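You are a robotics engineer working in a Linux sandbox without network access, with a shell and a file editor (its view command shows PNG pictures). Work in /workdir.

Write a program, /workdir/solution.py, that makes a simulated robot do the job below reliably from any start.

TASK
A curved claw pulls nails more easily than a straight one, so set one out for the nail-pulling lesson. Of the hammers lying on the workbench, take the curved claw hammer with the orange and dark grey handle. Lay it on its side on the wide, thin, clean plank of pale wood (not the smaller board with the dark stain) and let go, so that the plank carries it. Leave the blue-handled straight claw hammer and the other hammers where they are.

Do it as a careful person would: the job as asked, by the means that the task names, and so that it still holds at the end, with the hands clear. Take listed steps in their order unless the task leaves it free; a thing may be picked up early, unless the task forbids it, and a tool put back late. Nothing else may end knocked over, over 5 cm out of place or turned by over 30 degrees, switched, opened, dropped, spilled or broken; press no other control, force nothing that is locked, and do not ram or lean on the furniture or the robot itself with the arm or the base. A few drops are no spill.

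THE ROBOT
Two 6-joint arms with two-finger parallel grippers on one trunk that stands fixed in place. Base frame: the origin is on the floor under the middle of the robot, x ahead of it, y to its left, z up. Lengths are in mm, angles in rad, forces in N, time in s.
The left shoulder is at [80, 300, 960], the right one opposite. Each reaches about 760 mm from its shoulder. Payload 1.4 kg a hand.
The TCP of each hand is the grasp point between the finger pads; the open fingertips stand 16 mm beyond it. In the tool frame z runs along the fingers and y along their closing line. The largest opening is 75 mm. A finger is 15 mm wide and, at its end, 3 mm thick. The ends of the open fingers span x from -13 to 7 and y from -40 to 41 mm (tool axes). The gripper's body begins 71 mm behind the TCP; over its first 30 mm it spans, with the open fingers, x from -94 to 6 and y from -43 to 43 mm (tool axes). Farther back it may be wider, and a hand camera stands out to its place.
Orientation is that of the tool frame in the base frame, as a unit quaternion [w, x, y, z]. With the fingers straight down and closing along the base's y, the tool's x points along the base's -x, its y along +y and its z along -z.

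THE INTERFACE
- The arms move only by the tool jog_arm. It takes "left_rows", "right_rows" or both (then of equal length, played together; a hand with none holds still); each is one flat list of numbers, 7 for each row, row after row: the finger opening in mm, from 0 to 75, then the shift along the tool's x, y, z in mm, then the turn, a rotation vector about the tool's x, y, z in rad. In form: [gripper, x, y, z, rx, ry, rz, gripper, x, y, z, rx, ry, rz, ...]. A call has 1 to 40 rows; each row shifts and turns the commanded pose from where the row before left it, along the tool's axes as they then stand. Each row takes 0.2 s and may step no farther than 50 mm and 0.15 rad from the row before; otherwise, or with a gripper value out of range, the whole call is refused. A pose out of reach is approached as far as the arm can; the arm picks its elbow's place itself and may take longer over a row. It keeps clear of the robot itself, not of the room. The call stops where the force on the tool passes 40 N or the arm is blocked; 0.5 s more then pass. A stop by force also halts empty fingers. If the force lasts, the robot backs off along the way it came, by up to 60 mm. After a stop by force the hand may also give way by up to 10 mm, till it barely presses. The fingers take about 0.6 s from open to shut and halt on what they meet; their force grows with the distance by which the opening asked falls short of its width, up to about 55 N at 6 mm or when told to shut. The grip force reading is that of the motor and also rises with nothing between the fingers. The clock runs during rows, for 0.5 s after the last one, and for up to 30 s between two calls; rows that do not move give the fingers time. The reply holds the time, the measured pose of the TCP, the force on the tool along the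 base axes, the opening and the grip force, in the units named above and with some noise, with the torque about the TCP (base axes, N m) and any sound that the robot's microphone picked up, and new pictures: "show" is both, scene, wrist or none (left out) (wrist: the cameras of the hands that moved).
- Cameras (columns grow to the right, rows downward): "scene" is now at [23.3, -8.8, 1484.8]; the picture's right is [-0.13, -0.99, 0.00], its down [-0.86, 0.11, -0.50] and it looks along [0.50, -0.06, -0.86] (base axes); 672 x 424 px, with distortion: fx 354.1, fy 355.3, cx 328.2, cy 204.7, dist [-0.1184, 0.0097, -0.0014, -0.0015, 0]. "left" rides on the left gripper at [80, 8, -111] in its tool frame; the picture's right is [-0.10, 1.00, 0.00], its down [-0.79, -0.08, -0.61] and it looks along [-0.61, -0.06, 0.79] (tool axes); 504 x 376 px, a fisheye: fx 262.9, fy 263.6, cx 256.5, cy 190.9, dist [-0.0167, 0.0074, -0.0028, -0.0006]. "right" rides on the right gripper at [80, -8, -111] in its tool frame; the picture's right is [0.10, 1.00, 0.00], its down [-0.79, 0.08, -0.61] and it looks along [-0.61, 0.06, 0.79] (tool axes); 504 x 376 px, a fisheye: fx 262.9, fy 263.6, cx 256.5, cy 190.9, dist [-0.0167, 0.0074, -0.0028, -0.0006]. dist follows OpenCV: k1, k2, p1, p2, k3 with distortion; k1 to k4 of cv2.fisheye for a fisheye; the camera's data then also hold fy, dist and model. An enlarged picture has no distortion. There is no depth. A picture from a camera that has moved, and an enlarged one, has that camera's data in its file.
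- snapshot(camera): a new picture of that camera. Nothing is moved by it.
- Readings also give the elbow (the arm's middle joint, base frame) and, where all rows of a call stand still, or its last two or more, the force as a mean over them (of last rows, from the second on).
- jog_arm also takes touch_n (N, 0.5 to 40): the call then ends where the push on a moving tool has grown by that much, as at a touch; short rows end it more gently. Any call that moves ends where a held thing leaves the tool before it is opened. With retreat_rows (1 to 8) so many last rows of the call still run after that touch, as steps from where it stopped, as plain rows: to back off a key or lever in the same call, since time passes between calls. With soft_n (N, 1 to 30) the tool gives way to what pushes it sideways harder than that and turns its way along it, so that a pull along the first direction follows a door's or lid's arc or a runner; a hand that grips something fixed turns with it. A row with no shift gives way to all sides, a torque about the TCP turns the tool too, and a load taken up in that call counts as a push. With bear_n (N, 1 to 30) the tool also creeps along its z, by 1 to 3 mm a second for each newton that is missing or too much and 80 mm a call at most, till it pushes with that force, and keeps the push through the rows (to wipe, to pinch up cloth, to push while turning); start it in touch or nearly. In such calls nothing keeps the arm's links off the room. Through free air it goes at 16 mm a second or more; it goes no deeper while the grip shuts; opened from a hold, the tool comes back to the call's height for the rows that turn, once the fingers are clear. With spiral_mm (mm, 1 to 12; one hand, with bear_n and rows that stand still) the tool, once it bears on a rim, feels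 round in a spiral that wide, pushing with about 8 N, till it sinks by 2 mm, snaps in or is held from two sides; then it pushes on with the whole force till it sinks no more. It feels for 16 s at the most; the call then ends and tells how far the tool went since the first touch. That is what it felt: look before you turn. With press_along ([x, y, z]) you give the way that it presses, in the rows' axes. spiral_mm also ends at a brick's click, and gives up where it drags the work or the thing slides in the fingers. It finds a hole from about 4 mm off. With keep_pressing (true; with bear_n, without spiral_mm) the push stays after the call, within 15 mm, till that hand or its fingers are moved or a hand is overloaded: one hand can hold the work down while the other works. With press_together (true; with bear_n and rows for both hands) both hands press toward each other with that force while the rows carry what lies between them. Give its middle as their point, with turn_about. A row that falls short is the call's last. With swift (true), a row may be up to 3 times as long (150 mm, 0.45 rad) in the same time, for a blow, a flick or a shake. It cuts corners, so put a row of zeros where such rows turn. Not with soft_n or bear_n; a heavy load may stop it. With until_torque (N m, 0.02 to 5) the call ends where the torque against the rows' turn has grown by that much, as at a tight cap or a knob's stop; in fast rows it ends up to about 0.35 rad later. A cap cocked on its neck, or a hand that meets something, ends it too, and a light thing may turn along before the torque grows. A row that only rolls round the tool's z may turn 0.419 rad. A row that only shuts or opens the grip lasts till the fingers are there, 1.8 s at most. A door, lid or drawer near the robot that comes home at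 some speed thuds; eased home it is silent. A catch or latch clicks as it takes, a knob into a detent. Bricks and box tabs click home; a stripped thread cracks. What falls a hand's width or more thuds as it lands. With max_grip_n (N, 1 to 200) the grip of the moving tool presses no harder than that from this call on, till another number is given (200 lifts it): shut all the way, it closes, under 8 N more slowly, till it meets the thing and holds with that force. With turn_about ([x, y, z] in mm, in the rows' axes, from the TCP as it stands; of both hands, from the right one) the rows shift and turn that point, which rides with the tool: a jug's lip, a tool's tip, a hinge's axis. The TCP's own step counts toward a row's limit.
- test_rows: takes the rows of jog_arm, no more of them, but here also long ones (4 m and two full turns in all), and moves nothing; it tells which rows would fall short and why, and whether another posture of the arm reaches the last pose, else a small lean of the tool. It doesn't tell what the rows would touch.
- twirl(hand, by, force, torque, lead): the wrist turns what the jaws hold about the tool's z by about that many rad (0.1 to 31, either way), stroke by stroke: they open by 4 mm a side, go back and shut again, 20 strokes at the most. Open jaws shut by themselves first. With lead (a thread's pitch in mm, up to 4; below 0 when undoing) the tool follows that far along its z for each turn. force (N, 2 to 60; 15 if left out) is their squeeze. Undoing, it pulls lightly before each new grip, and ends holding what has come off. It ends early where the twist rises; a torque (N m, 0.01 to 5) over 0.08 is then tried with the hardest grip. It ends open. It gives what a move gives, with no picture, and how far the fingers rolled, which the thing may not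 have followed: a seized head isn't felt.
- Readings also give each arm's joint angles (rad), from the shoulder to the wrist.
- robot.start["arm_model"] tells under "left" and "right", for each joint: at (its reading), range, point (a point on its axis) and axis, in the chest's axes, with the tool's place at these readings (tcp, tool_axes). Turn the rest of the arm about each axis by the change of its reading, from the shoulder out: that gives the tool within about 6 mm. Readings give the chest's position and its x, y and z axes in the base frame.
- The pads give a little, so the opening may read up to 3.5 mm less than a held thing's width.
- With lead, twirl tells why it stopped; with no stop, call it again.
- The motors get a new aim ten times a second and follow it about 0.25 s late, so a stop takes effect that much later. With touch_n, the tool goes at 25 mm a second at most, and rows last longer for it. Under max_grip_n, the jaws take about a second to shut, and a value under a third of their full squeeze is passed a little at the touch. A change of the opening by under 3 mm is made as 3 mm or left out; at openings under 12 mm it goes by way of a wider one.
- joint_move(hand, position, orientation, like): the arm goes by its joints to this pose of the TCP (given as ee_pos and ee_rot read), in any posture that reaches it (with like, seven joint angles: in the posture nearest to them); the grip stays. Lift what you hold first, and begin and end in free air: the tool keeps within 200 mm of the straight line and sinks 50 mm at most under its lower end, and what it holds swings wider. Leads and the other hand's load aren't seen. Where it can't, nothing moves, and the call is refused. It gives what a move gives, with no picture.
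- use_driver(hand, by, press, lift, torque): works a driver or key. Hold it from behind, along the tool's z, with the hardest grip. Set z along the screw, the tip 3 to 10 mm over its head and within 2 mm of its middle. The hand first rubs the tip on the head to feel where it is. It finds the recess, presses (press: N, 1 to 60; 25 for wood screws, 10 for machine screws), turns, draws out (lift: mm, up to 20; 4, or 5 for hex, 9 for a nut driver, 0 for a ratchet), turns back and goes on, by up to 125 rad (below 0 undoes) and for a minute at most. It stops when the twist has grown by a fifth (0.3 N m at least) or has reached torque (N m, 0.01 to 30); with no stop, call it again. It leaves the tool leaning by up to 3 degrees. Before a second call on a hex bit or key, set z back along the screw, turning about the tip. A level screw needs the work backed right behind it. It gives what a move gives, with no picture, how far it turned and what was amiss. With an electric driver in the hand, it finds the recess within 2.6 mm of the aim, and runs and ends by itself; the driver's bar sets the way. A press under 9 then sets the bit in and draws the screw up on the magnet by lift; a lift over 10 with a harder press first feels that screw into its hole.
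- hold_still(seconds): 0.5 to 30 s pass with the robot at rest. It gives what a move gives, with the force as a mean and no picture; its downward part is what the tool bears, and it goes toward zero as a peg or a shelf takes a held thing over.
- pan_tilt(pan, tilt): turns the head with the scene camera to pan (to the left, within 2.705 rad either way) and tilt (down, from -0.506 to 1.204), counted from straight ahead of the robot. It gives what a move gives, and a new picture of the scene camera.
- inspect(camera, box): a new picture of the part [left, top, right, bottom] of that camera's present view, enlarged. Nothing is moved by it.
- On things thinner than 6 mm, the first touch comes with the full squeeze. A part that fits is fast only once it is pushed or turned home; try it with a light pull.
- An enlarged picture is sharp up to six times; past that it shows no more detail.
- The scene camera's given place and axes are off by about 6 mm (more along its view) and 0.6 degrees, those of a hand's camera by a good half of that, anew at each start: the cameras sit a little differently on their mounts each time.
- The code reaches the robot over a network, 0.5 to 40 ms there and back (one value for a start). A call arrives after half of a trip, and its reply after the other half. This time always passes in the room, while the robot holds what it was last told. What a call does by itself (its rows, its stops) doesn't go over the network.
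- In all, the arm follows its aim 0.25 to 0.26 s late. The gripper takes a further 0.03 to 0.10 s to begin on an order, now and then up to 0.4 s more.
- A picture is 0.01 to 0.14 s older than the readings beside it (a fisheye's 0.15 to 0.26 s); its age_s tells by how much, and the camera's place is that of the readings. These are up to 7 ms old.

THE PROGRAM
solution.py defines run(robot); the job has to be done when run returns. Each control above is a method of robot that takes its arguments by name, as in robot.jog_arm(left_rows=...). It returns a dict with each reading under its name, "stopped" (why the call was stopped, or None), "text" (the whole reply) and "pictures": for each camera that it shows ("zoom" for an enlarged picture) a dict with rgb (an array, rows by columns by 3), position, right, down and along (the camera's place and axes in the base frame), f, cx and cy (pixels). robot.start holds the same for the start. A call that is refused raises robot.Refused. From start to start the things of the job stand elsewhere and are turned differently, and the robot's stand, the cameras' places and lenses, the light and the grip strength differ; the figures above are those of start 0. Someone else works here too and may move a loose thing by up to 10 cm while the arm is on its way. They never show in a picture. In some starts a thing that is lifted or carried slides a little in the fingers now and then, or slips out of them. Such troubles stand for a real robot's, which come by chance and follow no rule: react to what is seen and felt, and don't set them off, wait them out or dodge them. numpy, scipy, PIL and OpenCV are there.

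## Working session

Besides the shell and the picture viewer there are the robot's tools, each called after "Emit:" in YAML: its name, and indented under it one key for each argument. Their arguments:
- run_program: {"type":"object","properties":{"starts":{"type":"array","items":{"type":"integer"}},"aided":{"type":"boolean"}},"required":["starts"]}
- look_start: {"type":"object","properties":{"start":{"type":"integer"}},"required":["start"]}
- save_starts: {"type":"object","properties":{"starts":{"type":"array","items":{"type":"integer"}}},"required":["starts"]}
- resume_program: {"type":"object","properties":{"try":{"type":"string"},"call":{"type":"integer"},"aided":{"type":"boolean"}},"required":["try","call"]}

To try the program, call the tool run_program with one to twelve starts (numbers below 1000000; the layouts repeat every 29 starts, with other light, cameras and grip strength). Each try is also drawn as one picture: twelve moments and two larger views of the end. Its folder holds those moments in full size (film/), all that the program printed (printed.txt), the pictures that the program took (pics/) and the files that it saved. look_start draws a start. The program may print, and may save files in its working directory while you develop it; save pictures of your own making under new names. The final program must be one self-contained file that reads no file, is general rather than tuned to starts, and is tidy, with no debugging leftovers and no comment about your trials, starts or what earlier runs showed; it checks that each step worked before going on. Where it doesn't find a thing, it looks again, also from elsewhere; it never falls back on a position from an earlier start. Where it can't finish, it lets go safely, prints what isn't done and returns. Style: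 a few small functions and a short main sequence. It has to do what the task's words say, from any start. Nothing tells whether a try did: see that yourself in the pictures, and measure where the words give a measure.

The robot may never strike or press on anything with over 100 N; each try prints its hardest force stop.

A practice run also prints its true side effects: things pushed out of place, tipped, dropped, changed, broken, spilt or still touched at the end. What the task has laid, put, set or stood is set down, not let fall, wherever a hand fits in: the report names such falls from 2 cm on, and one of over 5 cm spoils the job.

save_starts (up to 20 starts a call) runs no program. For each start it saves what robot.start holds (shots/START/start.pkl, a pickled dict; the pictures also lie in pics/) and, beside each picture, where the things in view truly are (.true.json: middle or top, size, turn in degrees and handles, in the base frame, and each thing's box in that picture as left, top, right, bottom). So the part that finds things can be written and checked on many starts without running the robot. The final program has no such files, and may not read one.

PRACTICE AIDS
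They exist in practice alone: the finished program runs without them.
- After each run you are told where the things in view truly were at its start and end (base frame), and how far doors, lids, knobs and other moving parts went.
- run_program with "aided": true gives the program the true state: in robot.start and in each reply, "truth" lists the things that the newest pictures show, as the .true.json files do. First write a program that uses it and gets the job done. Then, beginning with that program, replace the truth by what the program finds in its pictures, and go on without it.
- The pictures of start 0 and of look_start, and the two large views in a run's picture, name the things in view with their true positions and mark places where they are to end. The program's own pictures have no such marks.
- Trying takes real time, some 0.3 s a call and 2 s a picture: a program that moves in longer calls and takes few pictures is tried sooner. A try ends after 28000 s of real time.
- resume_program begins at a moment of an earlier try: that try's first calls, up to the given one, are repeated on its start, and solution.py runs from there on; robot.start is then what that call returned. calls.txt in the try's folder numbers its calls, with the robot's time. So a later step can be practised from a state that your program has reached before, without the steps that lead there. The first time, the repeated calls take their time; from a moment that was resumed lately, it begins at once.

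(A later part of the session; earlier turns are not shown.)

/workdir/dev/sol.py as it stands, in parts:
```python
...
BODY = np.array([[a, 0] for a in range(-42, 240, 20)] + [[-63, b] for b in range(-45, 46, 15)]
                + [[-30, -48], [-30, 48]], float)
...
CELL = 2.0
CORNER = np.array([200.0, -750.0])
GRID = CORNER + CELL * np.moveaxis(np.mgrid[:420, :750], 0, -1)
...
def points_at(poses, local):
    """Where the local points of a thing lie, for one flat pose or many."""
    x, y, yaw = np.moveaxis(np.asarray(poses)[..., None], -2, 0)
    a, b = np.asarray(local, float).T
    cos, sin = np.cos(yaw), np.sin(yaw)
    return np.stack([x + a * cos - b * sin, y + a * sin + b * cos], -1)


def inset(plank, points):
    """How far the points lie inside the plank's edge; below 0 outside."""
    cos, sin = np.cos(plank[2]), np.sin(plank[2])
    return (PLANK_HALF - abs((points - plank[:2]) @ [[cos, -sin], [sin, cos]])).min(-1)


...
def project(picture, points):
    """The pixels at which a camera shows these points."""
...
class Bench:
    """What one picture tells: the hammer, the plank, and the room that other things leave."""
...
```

```bash
cd /workdir; for s in 2 4; do echo == $s; tail -n +4 runs/010_start$s/log.txt | grep -v find_plank | cut -c1-250; done
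```

```text
== 2
  8.8 look  H [ 530.5 -131. ] z894 yaw 0 tilt 90 foot 878 P [469.0, 107.0] 124
    survey hammer [ 520.1 -137.5    0.5] plank [457.5 102.  124.3] margins [-131.8 -141. ]
    plan right 12 [ 430. -150.  -20.] margins [-163.2 -122.5]
 16.6 r to [ 497.5 -145.5  949. ] [ 0.5 12.   0. ] L0 err [ 0.4 -3.   7.4] [ 0.6 -0.7 -0.4] Fz -0.7 w 66.0   H [ 530.5 -131. ] z894 yaw 0 tilt 90 foot 878 P [469.0, 107.0] 124 
    sight_hammer [ 1.9 -6.2 -2.6]
 18.2 r to [ 514.5 -146.3  930. ] [-2.1 12.   0. ] L0 err [-1.8  1.   9.8] [ 0.7 -0.6  0.7] Fz 0.2 w 66.0   H [ 530.5 -131. ] z894 yaw 0 tilt 90 foot 878 P [469.0, 107.0] 124 
    sight_hammer [ 3.9 -6.5 -1.9]
 19.7 r to [ 524. -144.  919.] [-1.5 12.   0. ] L0 err [-0.5  1.7 10.9] [ 0.6 -0.6  0.1] Fz 3.3 w 66.0   
 22.0 r to [ 524. -144.  881.] [-1.5 12.   0. ] L0 err [ 1.4  1.9 14.5] [ 0.8 -1.3  0. ] Fz 1.8 w 66.0   
 23.8 r to [ 524.  -144.   903.5] [-1.5 12.   0. ] L0 err [-0.   1.   3.8] [ 0.5 -0.2  0. ] Fz -1.6 w 66.0   
 25.1 r to [ 524.  -144.   903.5] [-1.5 12.   0. ] L0 err [-0.  2.  4.] [ 0.8 -0.2  0.3] Fz 0.2 w 27.6   H [ 530.5 -134.5] z894 yaw 1 tilt 90 foot 878 P [469.0, 107.0] 124 
 27.5 r to [ 524.  -142.   913.5] [-1.5 12.   0. ] L7 err [-2.2  0.4 -0.4] [0.2 0.9 0.4] Fz -8.4 w 27.6   H [ 525.5 -136.5] z896 yaw 1 tilt 89 foot 877 P [469.0, 107.0] 124 
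    plan right 12 [ 430. -150.  -20.] margins [-163.2 -122.5]
 29.7 r to [ 501.4 -150.   947.5] [-1.5 12.   0. ] L7 err [-2.2 -1.  -5. ] [0.  1.4 0.4] Fz -7.0 w 27.6   
 33.0 r to [ 422.8 -159.   947.5] [-21.9  12.    0. ] L7 err [-2.8 -2.8 -0.3] [-0.1  1.3  0.1] Fz -4.7 w 27.6   H [ 428.7 -158.4] z930 yaw -20 tilt 87 foot 908 P [469.0, 107.0] 124 
 36.0 r to [ 433.9 -154.5  923.5] [-21.9  12.    0. ] L7 err [-4.  -2.9 10.3] [0.3 0.4 0.2] Fz -4.2 w 27.6   H [ 438.7 -153.4] z919 yaw -20 tilt 88 foot 897 P [469.0, 107.0] 124 
 37.7 r to [ 435.9 -153.1  905.5] [-21.9  12.    0. ] L7 err [-2.7 -1.9 10.8] [0.3 0.1 0.2] Fz -3.1 w 27.6   H [ 441.7 -151.4] z901 yaw -20 tilt 88 foot 880 P [469.0, 107.0] 124 
 40.5 r to [ 435.9 -153.1  901.5] [-21.9  12.    0. ] L0 err [-3.4 -2.9  4.8] [-0.1  0.4  0.4] Fz -0.5 w 27.6   H [ 441.7 -151.4] z894 yaw -20 tilt 90 foot 878 P [469.0, 107.0] 124 
 41.6 r to [ 435.9 -153.1  901.5] [-21.9  12.    0. ] L0 err [-1.6 -2.6  4.6] [-0.   0.1  0.4] Fz 0.0 w 65.8   
 44.0 r to [ 412.  -164.6  961. ] [-21.9  12.    0. ] L0 err [ 0.2 -0.3 -1.9] [0.  0.2 0.1] Fz -0.4 w 65.8   
 48.1 r to [ 225. -480. 1010.] [-34.4  11.5   0. ] L0 err [-0.1 -0.4 -0.6] [ 0.1 -0.3  0.3] Fz -3.9 w 65.8   
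 49.2 look  H [ 441.7 -151.4] z894 yaw -20 tilt 90 foot 878 P [469.0, 107.0] 124
    survey hammer [ 430.5 -158.8  -19.4] plank [457.5 101.9 124.3] margins [-167.9 -129.5]
    plan left 41 [436.2 141.9 -55.7] margins [20. 85.]
 59.4 l to [ 415.5 -140.1  949. ] [-19.4  41.    0. ] L0 err [2.4 2.5 9.3] [-0.7 -0.2  0.8] Fz -2.2 w 66.0   H [ 441.7 -151.4] z894 yaw -20 tilt 90 foot 878 P [469.0, 107.0] 124 
    sight_hammer [ 7.9 11.3  0.2]
 61.1 l to [ 433.4 -141.3  930. ] [-19.2  41.    0. ] L0 err [-2.3  2.3  7.8] [-0.1 -0.   0.3] Fz -2.1 w 66.0   H [ 441.7 -151.4] z894 yaw -20 tilt 90 foot 878 P [469.0, 107.0] 124 
    sight_hammer [10.5 13.6  1.2]
 62.5 l to [ 441.1 -145.1  919. ] [-18.2  41.    0. ] L0 err [-2.4 -0.7 10.4] [-0.5 -0.3 -0.5] Fz -2.6 w 66.0   
 64.9 l to [ 441.1 -145.1  881. ] [-18.2  41.    0. ] L0 err [-0.5 -1.5 14.5] [-0.8 -0.6 -0.4] Fz 3.6 w 66.0   
 66.7 l to [ 441.1 -145.1  903.5] [-18.2  41.    0. ] L0 err [-1.  -0.3  4.6] [-0.4 -0.2 -0.3] Fz -0.4 w 66.0   
 68.0 l to [ 441.1 -145.1  903.5] [-18.2  41.    0. ] L0 err [-0.9  0.2  4.3] [-0.1 -0.2 -0.1] Fz 0.4 w 26.9   H [ 441.7 -152.4] z894 yaw -20 tilt 90 foot 878 P [469.0, 107.0] 124 
 70.4 l to [ 440.2 -144.9  913.8] [-18.2  41.    0. ] L7 err [ 0.6 -2.7  5. ] [-0.4 -0.2 -0.2] Fz -5.4 w 26.9   H [ 441.7 -154.4] z903 yaw -20 tilt 90 foot 888 P [469.0, 107.0] 124 
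    plan left 41 [436.2 141.9 -55.7] margins [20. 85.]
 72.5 l to [ 425.1 -126.2  947.8] [-18.2  41.    0. ] L7 err [ 3.4 -3.5 -4.7] [-0.1  0.1 -0.3] Fz -6.6 w 26.9   
 78.5 l to [434.8 160.5 947.8] [-54.5  41.    0. ] L7 err [ 15.2 -48.9  30.9] [-3.4 -5.7  4.5] Fz -1.4 w 0.0 stopped in row 25 (left hand): the held thing left the tool; the commanded pose is now the measured one  H [437.1 100.3] z905 yaw -48 tilt 89
 79.9 l to [450.  111.6 978.7] [-49.8  47.1   2.4] L7 err [ 0.  -0.1  0. ] [-0. -0. -0.] Fz -1.0 w 66.2   
 82.5 l to [428.8 122.8 961. ] [-49.8  47.1   2.4] L0 err [-24.2  11.7 -28.5] [3.4 7.1 0.8] Fz 1.9 w 66.2   
 88.8 l to [ 225.  480. 1010.] [34.4 11.5  0. ] L0 err [-23.6   4.7  20.4] [3.6 7.9 0.6] Fz -1.8 w 66.2   
 89.9 look  H [437.1 100.3] z905 yaw -48 tilt 89 foot 888 P [469.0, 107.0] 125
    survey hammer [421.9  95.4 -48.8] plank [457.5 102.1 124.4] margins [-6.7 67.1]
== 4
  8.8 look  H [ 530.5 -131. ] z894 yaw 0 tilt 90 foot 878 P [623.0, 107.0] 113
    survey hammer [ 540.  -127.     0.3] plank [637.1 112.5 112.6] margins [-181.8  -76.5]
    plan right 18 [505. -90. -20.] margins [-202.1  -54.5]
 17.2 r to [ 517.4 -135.1  949. ] [ 0.3 18.   0. ] L0 err [ 0.2 -1.   5.5] [ 0.6 -0.4 -0.3] Fz -4.5 w 66.0   H [ 530.5 -131. ] z894 yaw 0 tilt 90 foot 878 P [623.0, 107.0] 113 
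    sight_hammer [-2.9 -3.1 -2. ]
 18.8 r to [ 529.6 -132.8  930. ] [-1.7 18.   0. ] L0 err [-2.6  0.1  4.4] [0.5 0.3 0.6] Fz -1.6 w 66.0   H [ 530.5 -131. ] z894 yaw 0 tilt 90 foot 878 P [623.0, 107.0] 113 
    sight_hammer [-3.  -5.  -1.7]
 20.3 r to [ 537.  -131.9  919. ] [-1.5 18.   0. ] L0 err [-3.5  0.8  4.8] [0.5 0.2 0.3] Fz 0.1 w 66.0   
 22.6 r to [ 537.  -131.9  881. ] [-1.5 18.   0. ] L0 err [ 0.1  1.5 18.1] [ 1.  -0.8  0.2] Fz 8.6 w 65.9   
 24.4 r to [ 537.  -131.9  907.1] [-1.5 18.   0. ] L0 err [-0.5  1.7  5.5] [ 1.  -0.3  0.2] Fz -1.7 w 66.0   
 25.9 r to [ 537.  -131.9  907.1] [-1.5 18.   0. ] L0 err [-0.9  1.3  5.4] [ 0.9 -0.2  0.1] Fz -1.1 w 26.4   H [ 530.5 -131. ] z894 yaw 0 tilt 90 foot 878 P [623.0, 107.0] 113 
 28.2 r to [ 536.1 -130.6  918.5] [-1.5 18.   0. ] L7 err [2.3 1.2 3.5] [ 0.8 -0.5  0.1] Fz -8.7 w 26.4   H [ 532.5 -131. ] z903 yaw 0 tilt 90 foot 887 P [623.0, 107.0] 113 
    plan right 18 [505. -90. -20.] margins [-202.1  -54.5]
 30.4 r to [ 513.5 -138.7  952.5] [-1.5 18.   0. ] L7 err [ 3.8  2.1 -5.6] [0.4 0.3 0.1] Fz -4.1 w 26.4   
 33.1 r to [490.2 -98.7 952.5] [-21.7  18.    0. ] L7 err [3.4 0.6 2.4] [ 0.9 -0.3 -0.1] Fz -6.8 w 26.4   H [489.2 -98. ] z936 yaw -21 tilt 91 foot 920 P [623.0, 107.0] 113 
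 36.1 r to [501.1 -93.6 928.5] [-21.7  18.    0. ] L7 err [0.3 0.1 7.8] [ 1.  -0.5 -0. ] Fz -7.0 w 26.4   H [496.7 -94.4] z919 yaw -20 tilt 91 foot 901 P [623.0, 107.0] 113 
 37.8 r to [500.9 -93.7 910.5] [-21.7  18.    0. ] L7 err [3.5 2.  4.4] [ 1.  -0.5 -0. ] Fz -3.7 w 26.4   H [498.7 -93.4] z896 yaw -20 tilt 90 foot 880 P [623.0, 107.0] 113 
 40.6 r to [500.9 -93.7 906.5] [-21.7  18.    0. ] L0 err [3.2 1.8 5.9] [ 1.  -0.7  0.1] Fz 3.5 w 26.4   H [498.7 -93.4] z894 yaw -20 tilt 90 foot 878 P [623.0, 107.0] 113 
 41.9 r to [500.9 -93.7 906.5] [-21.7  18.    0. ] L0 err [0.4 0.4 3.9] [ 0.7  0.1 -0. ] Fz -1.1 w 66.4   
 44.1 r to [ 479.6 -103.6  961. ] [-21.7  18.    0. ] L0 err [ 0.6  0.7 -8.5] [0.  1.3 0.1] Fz -1.7 w 66.4   
 48.8 r to [ 225. -480. 1010.] [-34.4  11.5   0. ] L0 err [-0.1  1.5 -1.6] [ 0.  -0.2 -0.1] Fz 0.0 w 66.4   
 49.8 look  H [498.7 -93.4] z894 yaw -20 tilt 90 foot 878 P [623.0, 107.0] 113
    survey hammer [509.3 -89.5 -20.3] plank [637.2 112.7 112.7] margins [-198.2  -56. ]
    plan left 41 [617.1 147.7 -57.4] margins [16.6 80.1]
 59.9 l to [491.2 -73.8 949. ] [-20.3  41.    0. ] L0 err [ 3.7  4.  10.6] [-0.7 -0.5  0.9] Fz -1.4 w 66.0   H [498.7 -93.4] z894 yaw -20 tilt 90 foot 878 P [623.0, 107.0] 113 
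    sight_hammer [ -1.4 -17.7  -1.7]
 61.5 l to [ 501.9 -102.   930. ] [-22.  41.   0.] L0 err [4.4 2.4 9.8] [-0.7 -0.6  0.6] Fz -4.1 w 66.0   H [498.7 -93.4] z894 yaw -20 tilt 90 foot 878 P [623.0, 107.0] 113 
    sight_hammer [ -1.  -16.3  -1.5]
 63.0 l to [ 508.3 -105.9  919. ] [-21.9  41.    0. ] L0 err [ 4.3  0.5 10.5] [-0.7 -0.6  0.5] Fz -2.5 w 66.0   
 65.3 l to [ 508.3 -105.9  881. ] [-21.9  41.    0. ] L0 err [ 4.7 -0.3 27.1] [-1.1 -1.   0.2] Fz 6.7 w 65.9   
 67.3 l to [ 508.3 -105.9  916.1] [-21.9  41.    0. ] L0 err [ 3.9  0.3 11.3] [-0.6 -0.7  0.1] Fz 0.5 w 66.0   
 68.6 l to [ 508.3 -105.9  916.1] [-21.9  41.    0. ] L0 err [ 3.4 -1.1 11.3] [-0.9 -0.6  0. ] Fz 0.3 w 23.3   H [499.2 -92. ] z894 yaw -21 tilt 90 foot 878 P [623.0, 107.0] 113 
 70.6 l to [ 511.7 -107.   933.4] [-21.9  41.    0. ] L7 err [ 9.6 -7.3 19.6] [-3.5 -3.6  0.2] Fz 0.0 w 0.0 stopped in row 6 (left hand): the held thing left the tool; the commanded pose is now the measured one  H [499.2 -91. ] z894 yaw -21 tilt 90 f
    plan left 41 [617.1 147.7 -57.4] margins [16.6 80.1]
 72.9 l to [493.6 -91.3 967.4] [-21.9  41.    0. ] L7 err [  1.7   1.6 -11.1] [1.3 1.4 0.1] Fz -1.2 w 0.0   
 74.2 l to [493.6 -91.3 967.4] [-21.9  41.    0. ] L7 err [ 0.9  2.3 -6.6] [1.4 1.4 0.1] Fz -2.1 w 65.8   
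 76.8 l to [476.3 -73.4 961. ] [-21.9  41.    0. ] L0 err [ -6.5   6.4 -28.9] [2.6 3.6 0. ] Fz 0.0 w 65.9   
 83.7 l to [ 225.  480. 1010.] [34.4 11.5  0. ] L0 err [-4.2 10.4 56.5] [ 7.2  7.7 -0.7] Fz -2.1 w 65.8   
 84.8 look  H [480.4 -75.2] z894 yaw -23 tilt 90 foot 878 P [623.0, 107.0] 113
    survey hammer [489.8 -71.5 -23. ] plank [637.2 112.7 112.7] margins [-208.7  -56.7]
    plan left 41 [617.1 147.7 -57.4] margins [16.6 80.1]
 94.9 l to [471.7 -55.8 949. ] [-23.  41.   0.] L0 err [2.8 3.4 8.2] [-0.5 -0.2  0.9] Fz -2.0 w 65.8   H [480.4 -75.2] z894 yaw -23 tilt 90 foot 878 P [623.0, 107.0] 113 
    sight_hammer [ -1.3 -18.4  -1.5]
 96.5 l to [482.5 -84.7 930. ] [-24.5  41.    0. ] L0 err [ 2.1  2.5 10.4] [-0.9 -0.4  0.5] Fz -3.1 w 65.8   H [480.4 -75.2] z894 yaw -23 tilt 90 foot 878 P [623.0, 107.0] 113 
    sight_hammer [  0.1 -17.9  -1. ]
 98.0 l to [489.9 -89.4 919. ] [-24.  41.   0.] L0 err [ 0.5  2.6 10. ] [-0.7 -0.2  0. ] Fz -1.0 w 65.8   
100.3 l to [489.9 -89.4 881. ] [-24.  41.   0.] L0 err [ 2.4 -1.  26.4] [-1.3 -1.   0.1] Fz 5.7 w 65.8   
102.3 l to [489.9 -89.4 915.4] [-24.  41.   0.] L0 err [2.  0.4 8.1] [-0.7 -0.5  0.2] Fz -1.1 w 65.8   
103.6 l to [489.9 -89.4 915.4] [-24.  41.   0.] L0 err [1.2 0.4 8.2] [-0.6 -0.3  0.1] Fz 0.1 w 25.5   H [480.4 -74.2] z894 yaw -23 tilt 90 foot 878 P [623.0, 107.0] 113 
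106.2 l to [491.1 -89.  929.6] [-24.  41.   0.] L7 err [ 4.5 -2.2  9.1] [-1.2 -1.   0.2] Fz -7.5 w 25.5   H [483.4 -78.2] z916 yaw -23 tilt 98 foot 878 P [623.0, 107.0] 113 
    plan left 41 [617.1 147.7 -57.4] margins [16.6 80.1]
108.2 l to [472.9 -73.3 963.6] [-24.  41.   0.] L7 err [ 8.1 -5.1 -0.4] [-1.  -0.7  0.1] Fz -4.7 w 25.4   
114.6 l to [606.8 133.3 963.6] [-58.3  41.    0. ] L7 err [ 5.4 -1.8 11.1] [-0.8 -1.7  0.6] Fz -9.8 w 25.4   H [598.9 149.5] z973 yaw -57 tilt 113 foot 892 P [626.0, 109.0] 113 
117.4 l to [615.5 131.  951.6] [-58.3  41.    0. ] L7 err [ 7.1 -1.5 17.6] [-0.9 -2.4  0.2] Fz -4.5 w 25.4   H [605.2 149.4] z968 yaw -58 tilt 114 foot 887 P [626.0, 109.0] 113 
119.1 l to [616.3 130.5 933.6] [-58.3  41.    0. ] L7 err [10.2 -2.6 12.6] [-1.  -2.1  0. ] Fz 0.2 w 25.5   H [615.2 142.4] z929 yaw -58 tilt 98 foot 890 P [626.0, 109.0] 113 
121.9 l to [616.3 130.5 929.6] [-58.3  41.    0. ] L0 err [ 5.4 -1.3  1.9] [-0.3 -1.5 -0.3] Fz -3.7 w 25.5   H [611.2 143.4] z905 yaw -58 tilt 89 foot 888 P [626.0, 109.0] 113 
123.5 l to [616.3 130.5 929.6] [-58.3  41.    0. ] L0 err [ 5.7 -1.7  2.2] [-0.3 -1.5 -0.4] Fz 0.9 w 65.5   
125.4 l to [598.9 135.1 961. ] [-58.3  41.    0. ] L0 err [ 1.7 -0.9 -4.3] [-0.1  0.3 -0.1] Fz 2.3 w 65.5   
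132.5 l to [ 225.  480. 1010.] [34.4 11.5  0. ] L0 err [ 1.1 -0.9 -0.6] [-0.4 -0.2 -0.1] Fz -1.5 w 65.5   
133.6 look  H [611.2 143.4] z905 yaw -58 tilt 89 foot 889 P [626.0, 109.0] 113
    survey hammer [620.  149.2 -58.5] plank [640.3 114.6 111.7] margins [16.8 81.4]
```

View /workdir/runs/010_start11/film.png

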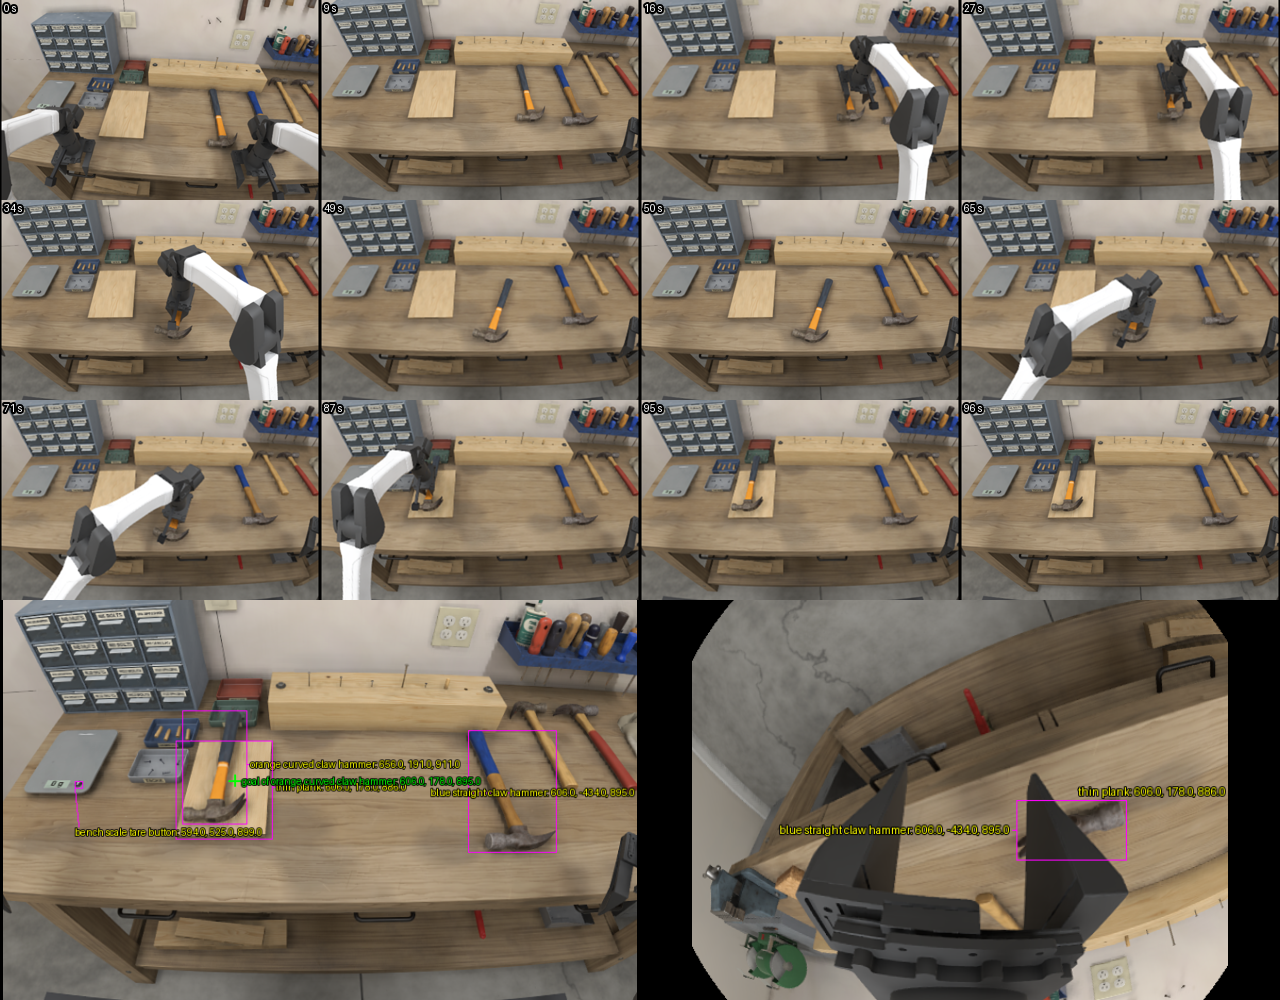

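```bash
cd /workdir; for s in 11 1 26; do echo == $s; tail -n +4 runs/010_start$s/log.txt | grep -v find_plank | sed -n '19,60p' | sed 's/ P \[.*\] -\?[0-9]* *$//' | cut -c1-200; done
```

```text
== 11
 42.4 r to [432.2 -66.7 907.7] [-21.5  12.    0. ] L0 err [ 1.9 -1.8  7.5] [ 0.7 -0.4 -0.3] Fz 0.8 w 66.1   
 44.6 r to [413.9 -81.5 961. ] [-21.5  12.    0. ] L0 err [ 0.1 -1.9 -5.1] [-0.2  1.  -0.6] Fz -1.5 w 66.1   
 49.3 r to [ 225. -480. 1010.] [-34.4  11.5   0. ] L0 err [ 0.  -0.6  1.4] [ 0.   0.2 -0.1] Fz -1.9 w 66.1   
 50.3 look  H [438.7 -78.4] z894 yaw -20 tilt 90 foot 878
    survey hammer [430.5 -69.8 -19.5] plank [602.1 192.5   1.7] margins [-215.9 -198.2]
    plan left 24 [556.8 201.2   1.7] margins [20. 80.]
 59.7 l to [413.5 -52.8 949. ] [-19.5  24.    0. ] L0 err [4.3 3.2 5.1] [-0.4 -0.2  0.5] Fz -2.0 w 65.9   H [438.7 -78.4] z894 yaw -20 tilt 90 foot 878
    sight_hammer [ -1.9 -12.1  -4.4]
 61.5 l to [422.9 -76.2 930. ] [-23.9  24.    0. ] L0 err [3.7 4.8 4.7] [-0.2 -0.4  1. ] Fz -3.4 w 65.9   H [438.7 -78.4] z894 yaw -20 tilt 90 foot 878
    sight_hammer [ -1.2 -11.8  -4.7]
 63.0 l to [429.3 -81.6 919. ] [-24.2  24.    0. ] L0 err [4.2 2.9 6. ] [-0.4 -0.2  0.8] Fz -0.9 w 65.9   
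 65.3 l to [429.3 -81.6 881. ] [-24.2  24.    0. ] L0 err [ 4.8  2.8 17.1] [-0.6 -0.8  0.7] Fz 7.1 w 65.9   
 67.0 l to [429.3 -81.6 906.1] [-24.2  24.    0. ] L0 err [4.2 2.5 5.9] [-0.4 -0.4  0.7] Fz -1.4 w 65.9   
 68.3 l to [429.3 -81.6 906.1] [-24.2  24.    0. ] L0 err [4.3 2.5 6.2] [-0.3 -0.5  0.5] Fz 1.2 w 27.1   H [438.7 -78.4] z894 yaw -20 tilt 90 foot 878
 71.0 l to [433.6 -79.1 918.3] [-24.2  24.    0. ] L7 err [ 3.5 -1.   0.9] [-0.3 -0.1  0.3] Fz -10.3 w 27.1   H [440.2 -79. ] z899 yaw -21 tilt 90 foot 883
    plan left 24 [556.8 201.2   1.7] margins [20. 80.]
 73.0 l to [416.6 -62.1 952.3] [-24.2  24.    0. ] L7 err [ 6.4 -2.2 -4.2] [-0.2 -0.   0.3] Fz -4.6 w 27.1   
 79.3 l to [548.2 194.2 952.3] [-3.1 24.   0. ] L7 err [ 2.3 -0.3  5. ] [-0.2 -0.6  0.1] Fz -9.5 w 27.1   H [553.5 194. ] z937 yaw 0 tilt 90 foot 921
 82.2 l to [559.9 191.9 940.3] [-3.1 24.   0. ] L7 err [1.6 0.7 5.8] [-0.1 -0.4  0.1] Fz -10.7 w 27.1   H [564.5 192. ] z925 yaw 0 tilt 90 foot 909
 83.9 l to [559.1 191.5 922.3] [-3.1 24.   0. ] L7 err [7.2 0.4 6.6] [-0.2 -1.   0.2] Fz -0.1 w 27.1   H [569.5 191. ] z911 yaw 0 tilt 92 foot 891
 86.7 l to [559.1 191.5 918.3] [-3.1 24.   0. ] L0 err [6.4 0.4 8.7] [-0.3 -1.5  0.2] Fz 0.3 w 27.1   H [569.5 191. ] z911 yaw 0 tilt 92 foot 891
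 87.8 l to [559.1 191.5 918.3] [-3.1 24.   0. ] L0 err [5.5 0.4 7.3] [-0.4 -1.3  0. ] Fz 1.8 w 65.9   
 89.7 l to [541.1 196.5 961. ] [-3.1 24.   0. ] L0 err [ 1.3  0.9 -8.9] [0.2 1.  0.2] Fz -2.1 w 65.9   
 94.8 l to [ 225.  480. 1010.] [34.4 11.5  0. ] L0 err [-0.1 -0.3 -1.8] [-0.   0.3  0.2] Fz -2.6 w 65.9   
 95.9 look  H [569.5 191. ] z911 yaw 0 tilt 92 foot 891
    survey hammer [568.6 204.6   2.1] plank [601.  192.    1.5] margins [16.7 75.7]
== 1
 42.4 r to [518.3 -67.9 897.9] [-13.5  30.    0. ] L0 err [ 1.8 -1.7  7.4] [0.3 0.2 0.1] Fz 0.6 w 65.8   
 44.8 r to [498.8 -80.6 961. ] [-13.5  30.    0. ] L0 err [ 2.3 -1.8 -6. ] [-0.1  1.1 -0.3] Fz -3.5 w 65.8   
 50.1 r to [ 225. -480. 1010.] [-34.4  11.5   0. ] L0 err [1.1 0.7 0.5] [-0.1  0.1 -0.4] Fz -2.2 w 65.8   
 51.2 look  H [519.1 -66.5] z894 yaw -11 tilt 90 foot 878
    survey hammer [518.6 -63.6 -10.1] plank [626.3 193.   80. ] margins [-191.4 -131.6]
    plan left 41 [633.2 232.4 -75. ] margins [ 8.5 53.7]
 60.8 l to [499.8 -48.7 949. ] [-10.1  41.    0. ] L0 err [2.3 4.8 6. ] [-0.4 -0.2  0.5] Fz -1.8 w 66.0   H [519.1 -66.5] z894 yaw -11 tilt 90 foot 878
    sight_hammer [ 10.9 -17.   -2.5]
 62.7 l to [523.2 -75.6 930. ] [-12.6  41.    0. ] L0 err [3.6 3.8 7.7] [-0.5 -0.7  1. ] Fz -2.2 w 66.0   H [519.1 -66.5] z894 yaw -11 tilt 90 foot 878
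    sight_hammer [  8.7 -16.9  -1.7]
 64.1 l to [527.3 -80.5 919. ] [-11.8  41.    0. ] L0 err [3.4 3.7 7.6] [-0.4 -0.5  0.2] Fz -1.4 w 66.0   
 66.5 l to [527.3 -80.5 881. ] [-11.8  41.    0. ] L0 err [ 4.2  4.6 27.2] [-0.1 -1.8  0.7] Fz 7.0 w 66.0   
 68.5 l to [527.3 -80.5 916.2] [-11.8  41.    0. ] L0 err [2.4 3.1 7.1] [-0.1 -0.9  0.1] Fz -1.0 w 66.0   
 69.6 l to [527.3 -80.5 916.2] [-11.8  41.    0. ] L0 err [2.4 2.2 7. ] [-0.4 -0.6  0. ] Fz 0.0 w 25.5   H [520.4 -64. ] z894 yaw -12 tilt 90 foot 878
 72.2 l to [529.7 -78.3 929.2] [-11.8  41.    0. ] L7 err [ 5.8 -2.5 10.3] [-1.  -1.7  0.2] Fz -4.7 w 25.5   H [524.4 -67. ] z909 yaw -12 tilt 91 foot 890
    plan left 41 [625.7 218.5 -70. ] margins [-0.1 52. ]
 74.2 l to [510.9 -63.4 963.2] [-11.8  41.    0. ] L7 err [ 6.4 -1.7 -5.8] [-0.  -0.6  0.2] Fz -4.2 w 25.5   
 82.4 l to [622.8 205.9 963.2] [-71.7  41.    9.7] L7 err [3.8 1.  4.5] [-0.3 -0.9  0.8] Fz -8.7 w 25.5   H [614.4 223.3] z946 yaw -70 tilt 96 foot 908
 85.0 l to [629.  205.1 951.2] [-71.7  41.    9.7] L7 err [4.1 1.7 9.8] [-0.2 -1.3  0.8] Fz -5.3 w 25.5   H [620.4 223.3] z944 yaw -70 tilt 97 foot 903
 86.8 l to [636.1 202.8 933.2] [-71.7  41.    9.7] L7 err [ 5.4  2.9 10.1] [-0.3 -1.3  0.7] Fz -5.2 w 25.5   H [627.4 223.3] z925 yaw -70 tilt 97 foot 885
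 89.6 l to [637.6 202.5 929.2] [-71.7  41.    9.7] L0 err [0.4 0.5 4.4] [-0.6  0.1  0.8] Fz -2.5 w 25.5   H [627.4 222.3] z914 yaw -70 tilt 91 foot 889
 90.8 l to [637.6 202.5 929.2] [-71.7  41.    9.7] L0 err [ -1.8   1.9 -12.2] [-0.2  1.7  0.6] Fz 1.1 w 65.5   
 93.0 l to [612.  207.8 961. ] [-71.7  41.    9.7] L0 err [-0.1  0.6 -5.6] [-0.1  0.8  0.3] Fz -3.5 w 65.5   
100.1 l to [ 225.  480. 1010.] [34.4 11.5  0. ] L0 err [ 0.8  0.2 -1.4] [ 0.  -0.2 -0.5] Fz -2.4 w 65.5   
101.2 look  H [629.4 222.3] z905 yaw -70 tilt 89 foot 889
    survey hammer [612.8 227.4 -69.3] plank [626.2 193.3  79.6] margins [-15.2  65. ]
    plan None
== 26
 41.6 r to [458.  -51.5 900.3] [-7.5 12.   0. ] L0 err [-0.6 -3.2  8.7] [ 0.1 -0.7  0.3] Fz 1.8 w 65.8   
 43.9 r to [436.8 -67.  961. ] [-7.5 12.   0. ] L0 err [-0.9 -1.8 -5.2] [-0.5  0.4  0.3] Fz -2.8 w 65.8   
 49.1 r to [ 225. -480. 1010.] [-34.4  11.5   0. ] L0 err [-1.1 -0.4  0.8] [ 0.   0.2 -0.1] Fz -1.5 w 65.8   
 50.1 look  H [453.8 -48. ] z894 yaw -10 tilt 90 foot 878
    survey hammer [452.7 -58.2  -9.3] plank [613.8 116.9 163.8] margins [-186.6 -112.7]
    plan left 30 [582.2 115.7 -41.2] margins [18.5 43.7]
 59.4 l to [434.9 -42.  949. ] [-9.3 30.   0. ] L0 err [0.9 2.1 7.5] [-0.9 -0.5  0.4] Fz -1.3 w 66.0   H [453.8 -48. ] z894 yaw -10 tilt 90 foot 878
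    sight_hammer [-0.2 10.6 -2.8]
 61.0 l to [446.6 -42.2 930. ] [-12.1  30.    0. ] L0 err [-0.2 -0.7 10.4] [-0.6 -0.8  0.2] Fz -0.8 w 66.0   H [453.8 -48. ] z894 yaw -10 tilt 90 foot 878
    sight_hammer [ 0.2 13.7 -2.4]
 62.5 l to [452.9 -44.5 919. ] [-11.7  30.    0. ] L0 err [-1.1  2.5  7.6] [ 0.  -0.2  0. ] Fz -1.6 w 66.0   
 64.8 l to [452.9 -44.5 881. ] [-11.7  30.    0. ] L0 err [ 2.9 -1.  17.9] [-0.8 -1.1  0.1] Fz 5.4 w 66.0   
 66.5 l to [452.9 -44.5 906.9] [-11.7  30.    0. ] L0 err [1.3 1.  4.3] [-0.1 -0.4 -0. ] Fz -2.9 w 66.0   
 67.9 l to [452.9 -44.5 906.9] [-11.7  30.    0. ] L0 err [ 1.4 -0.4  6.3] [-0.3 -0.5 -0.2] Fz -0.2 w 26.9   H [453.8 -48. ] z894 yaw -10 tilt 90 foot 878
 70.4 l to [454.3 -44.9 919.2] [-11.7  30.    0. ] L7 err [ 1.5 -0.3  4.9] [-0.  -0.3  0. ] Fz -9.1 w 26.9   H [453.8 -48. ] z903 yaw -10 tilt 90 foot 888
    plan left 30 [582.2 115.7 -41.2] margins [18.5 43.7]
 72.4 l to [436.6 -28.7 953.2] [-11.7  30.    0. ] L7 err [ 4.8 -2.2 -3. ] [ 0.  -0.1  0. ] Fz -5.2 w 26.9   
 76.3 l to [572.5 132.9 953.2] [-43.5  30.    0. ] L7 err [-52.9 -89.4  20.9] [-3.  -4.2 16.5] Fz 0.1 w 0.0 stopped in row 14 (left hand): the held thing left the tool; the commanded pose is now the m
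 77.6 l to [519.6  43.5 974.1] [-27.1  35.2  -0. ] L7 err [ 0.3 -0.1  0.7] [ 0.  -0.  -0.1] Fz -1.5 w 66.0   
 80.2 l to [499.2  55.6 961. ] [-27.1  35.2  -0. ] L0 err [-24.   13.6 -37.2] [ 4.2  7.7 -0.1] Fz -1.5 w 66.0   
 86.7 l to [ 225.  480. 1010.] [34.4 11.5  0. ] L0 err [-13.2   8.3  29.1] [ 4.   6.8 -0.1] Fz -5.3 w 66.0   
 87.7 look  H [485.8  30.4] z894 yaw -22 tilt 90 foot 878
    survey hammer [484.1  20.8 -21.2] plank [620.9 115.8 165. ] margins [-94.7 -46.4]
    plan left 30 [582.2 126.2 -40. ] margins [ 8.5 53.7]
 97.0 l to [464.  34. 949.] [-21.2  30.    0. ] L0 err [-0.   3.9  3. ] [-0.2 -0.1  0.7] Fz -2.5 w 66.0   H [485.8  30.4] z894 yaw -22 tilt 90 foot 878
    sight_hammer [ 0.4  9.1 -2.5]
 98.6 l to [477.8  34.3 930. ] [-23.7  30.    0. ] L0 err [-2.7  1.5  3.9] [-0.   0.2  0.4] Fz 0.3 w 66.0   H [485.8  30.4] z894 yaw -22 tilt 90 foot 878
    sight_hammer [ 2.  11.6 -2.6]
100.0 l to [486.1  32.4 919. ] [-23.7  30.    0. ] L0 err [-3.2  1.9  3.1] [0.1 0.4 0.5] Fz -0.8 w 66.0   
102.4 l to [486.1  32.4 881. ] [-23.7  30.    0. ] L0 err [ 5.  -4.8 16. ] [-1.7 -1.7  0.1] Fz 3.1 w 65.8   
104.1 l to [486.1  32.4 905. ] [-23.7  30.    0. ] L0 err [-1.8 -0.6 -1.3] [-0.3  0.5  0.1] Fz -1.0 w 66.0   
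105.4 l to [486.1  32.4 905. ] [-23.7  30.    0. ] L0 err [-1.   0.2 -1.3] [-0.3  0.3  0.2] Fz -0.3 w 27.1   H [485.8  30.4] z894 yaw -22 tilt 90 foot 878
107.8 l to [485.1  32.6 909.7] [-23.7  30.    0. ] L7 err [ 0.   0.3 -2.2] [-0.1  0.4  0. ] Fz -7.6 w 27.1   H [484.8  30.4] z896 yaw -22 tilt 89 foot 879
    plan left 30 [582.2 126.2 -40. ] margins [ 8.5 53.7]
109.8 l to [465.1  45.8 943.7] [-23.7  30.    0. ] L7 err [ 4.2 -2.3 -6.8] [0.  0.5 0.1] Fz -6.2 w 27.1   
113.9 l to [571.9 141.8 943.7] [-42.6  30.    0. ] L7 err [0.1 0.6 2.9] [-0.1 -0.2  0.4] Fz -8.5 w 27.1   H [570.7 138.6] z937 yaw -40 tilt 90 foot 921
116.7 l to [583.3 138.  931.7] [-42.6  30.    0. ] L7 err [0.6 1.3 4.1] [ 0.  -0.2  0.5] Fz -9.0 w 27.1   H [582.7 136.6] z926 yaw -40 tilt 90 foot 910
118.4 l to [582.9 137.3 913.7] [-42.6  30.    0. ] L7 err [1.8 0.9 4.8] [0.  0.  0.3] Fz -5.6 w 27.1   H [583.7 136.6] z909 yaw -40 tilt 90 foot 893
121.1 l to [582.9 137.3 909.7] [-42.6  30.    0. ] L0 err [1.1 0.3 4.7] [-0.7 -0.2  0.3] Fz 2.6 w 27.1   H [584.7 135.6] z905 yaw -40 tilt 89 foot 889
122.3 l to [582.9 137.3 909.7] [-42.6  30.    0. ] L0 err [1.3 0.5 4.6] [-0.5 -0.3  0.1] Fz 0.4 w 66.0   
124.4 l to [561.4 145.4 961. ] [-42.6  30.    0. ] L0 err [  0.8  -0.3 -11.2] [0.  1.4 0. ] Fz -1.9 w 66.0   
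130.8 l to [ 225.  480. 1010.] [34.4 11.5  0. ] L0 err [ 0.1 -0.7 -0.3] [ 0.   0.2 -0. ] Fz -2.2 w 66.0   
```

```bash
cd /workdir; cat > dev/tmap.py <<'E'
import sys,pickle; sys.path.insert(0,'dev')
from sol import *
ims=[]
for a in sys.argv[1:]:
    run,k=a.split(':')
    L=pickle.load(open(f'runs/{run}/log.pkl','rb'))
    pic=[r for n,w,l,r in L if n=='scene'][int(k)]['pictures']['scene']
    b=Bench(pic)
    px=project(pic,np.dstack([GRID,np.full(GRID.shape[:2],892)])).astype(np.float32)
    im=cv2.remap(pic['rgb'],px,None,1)[...,::-1].copy()
    im[(b.room>0)&(b.room<2.5)]=(0,0,255); im[(b.footing>0)&(b.footing<2.5)]=(0,255,0)
    im[abs(inset(b.plank,GRID))<1]=(255,0,0)
    for p in points_at(b.hammer,BODY): im[tuple(np.rint((p-CORNER)/CELL).astype(int))]=(255,255,255)
    ims.append(cv2.resize(im[::-1,::-1][60:360,120:-180],None,fx=1.4,fy=1.4))
if len(ims)%2: ims.append(ims[-1]*0)
cv2.imwrite('dev/m.jpg',np.vstack([np.hstack(ims[k:k+2]) for k in range(0,len(ims),2)]))
E
python3 dev/tmap.py 010_start11:1 010_start11:2 010_start1:1 010_start1:2
```

```text
(no output)
```

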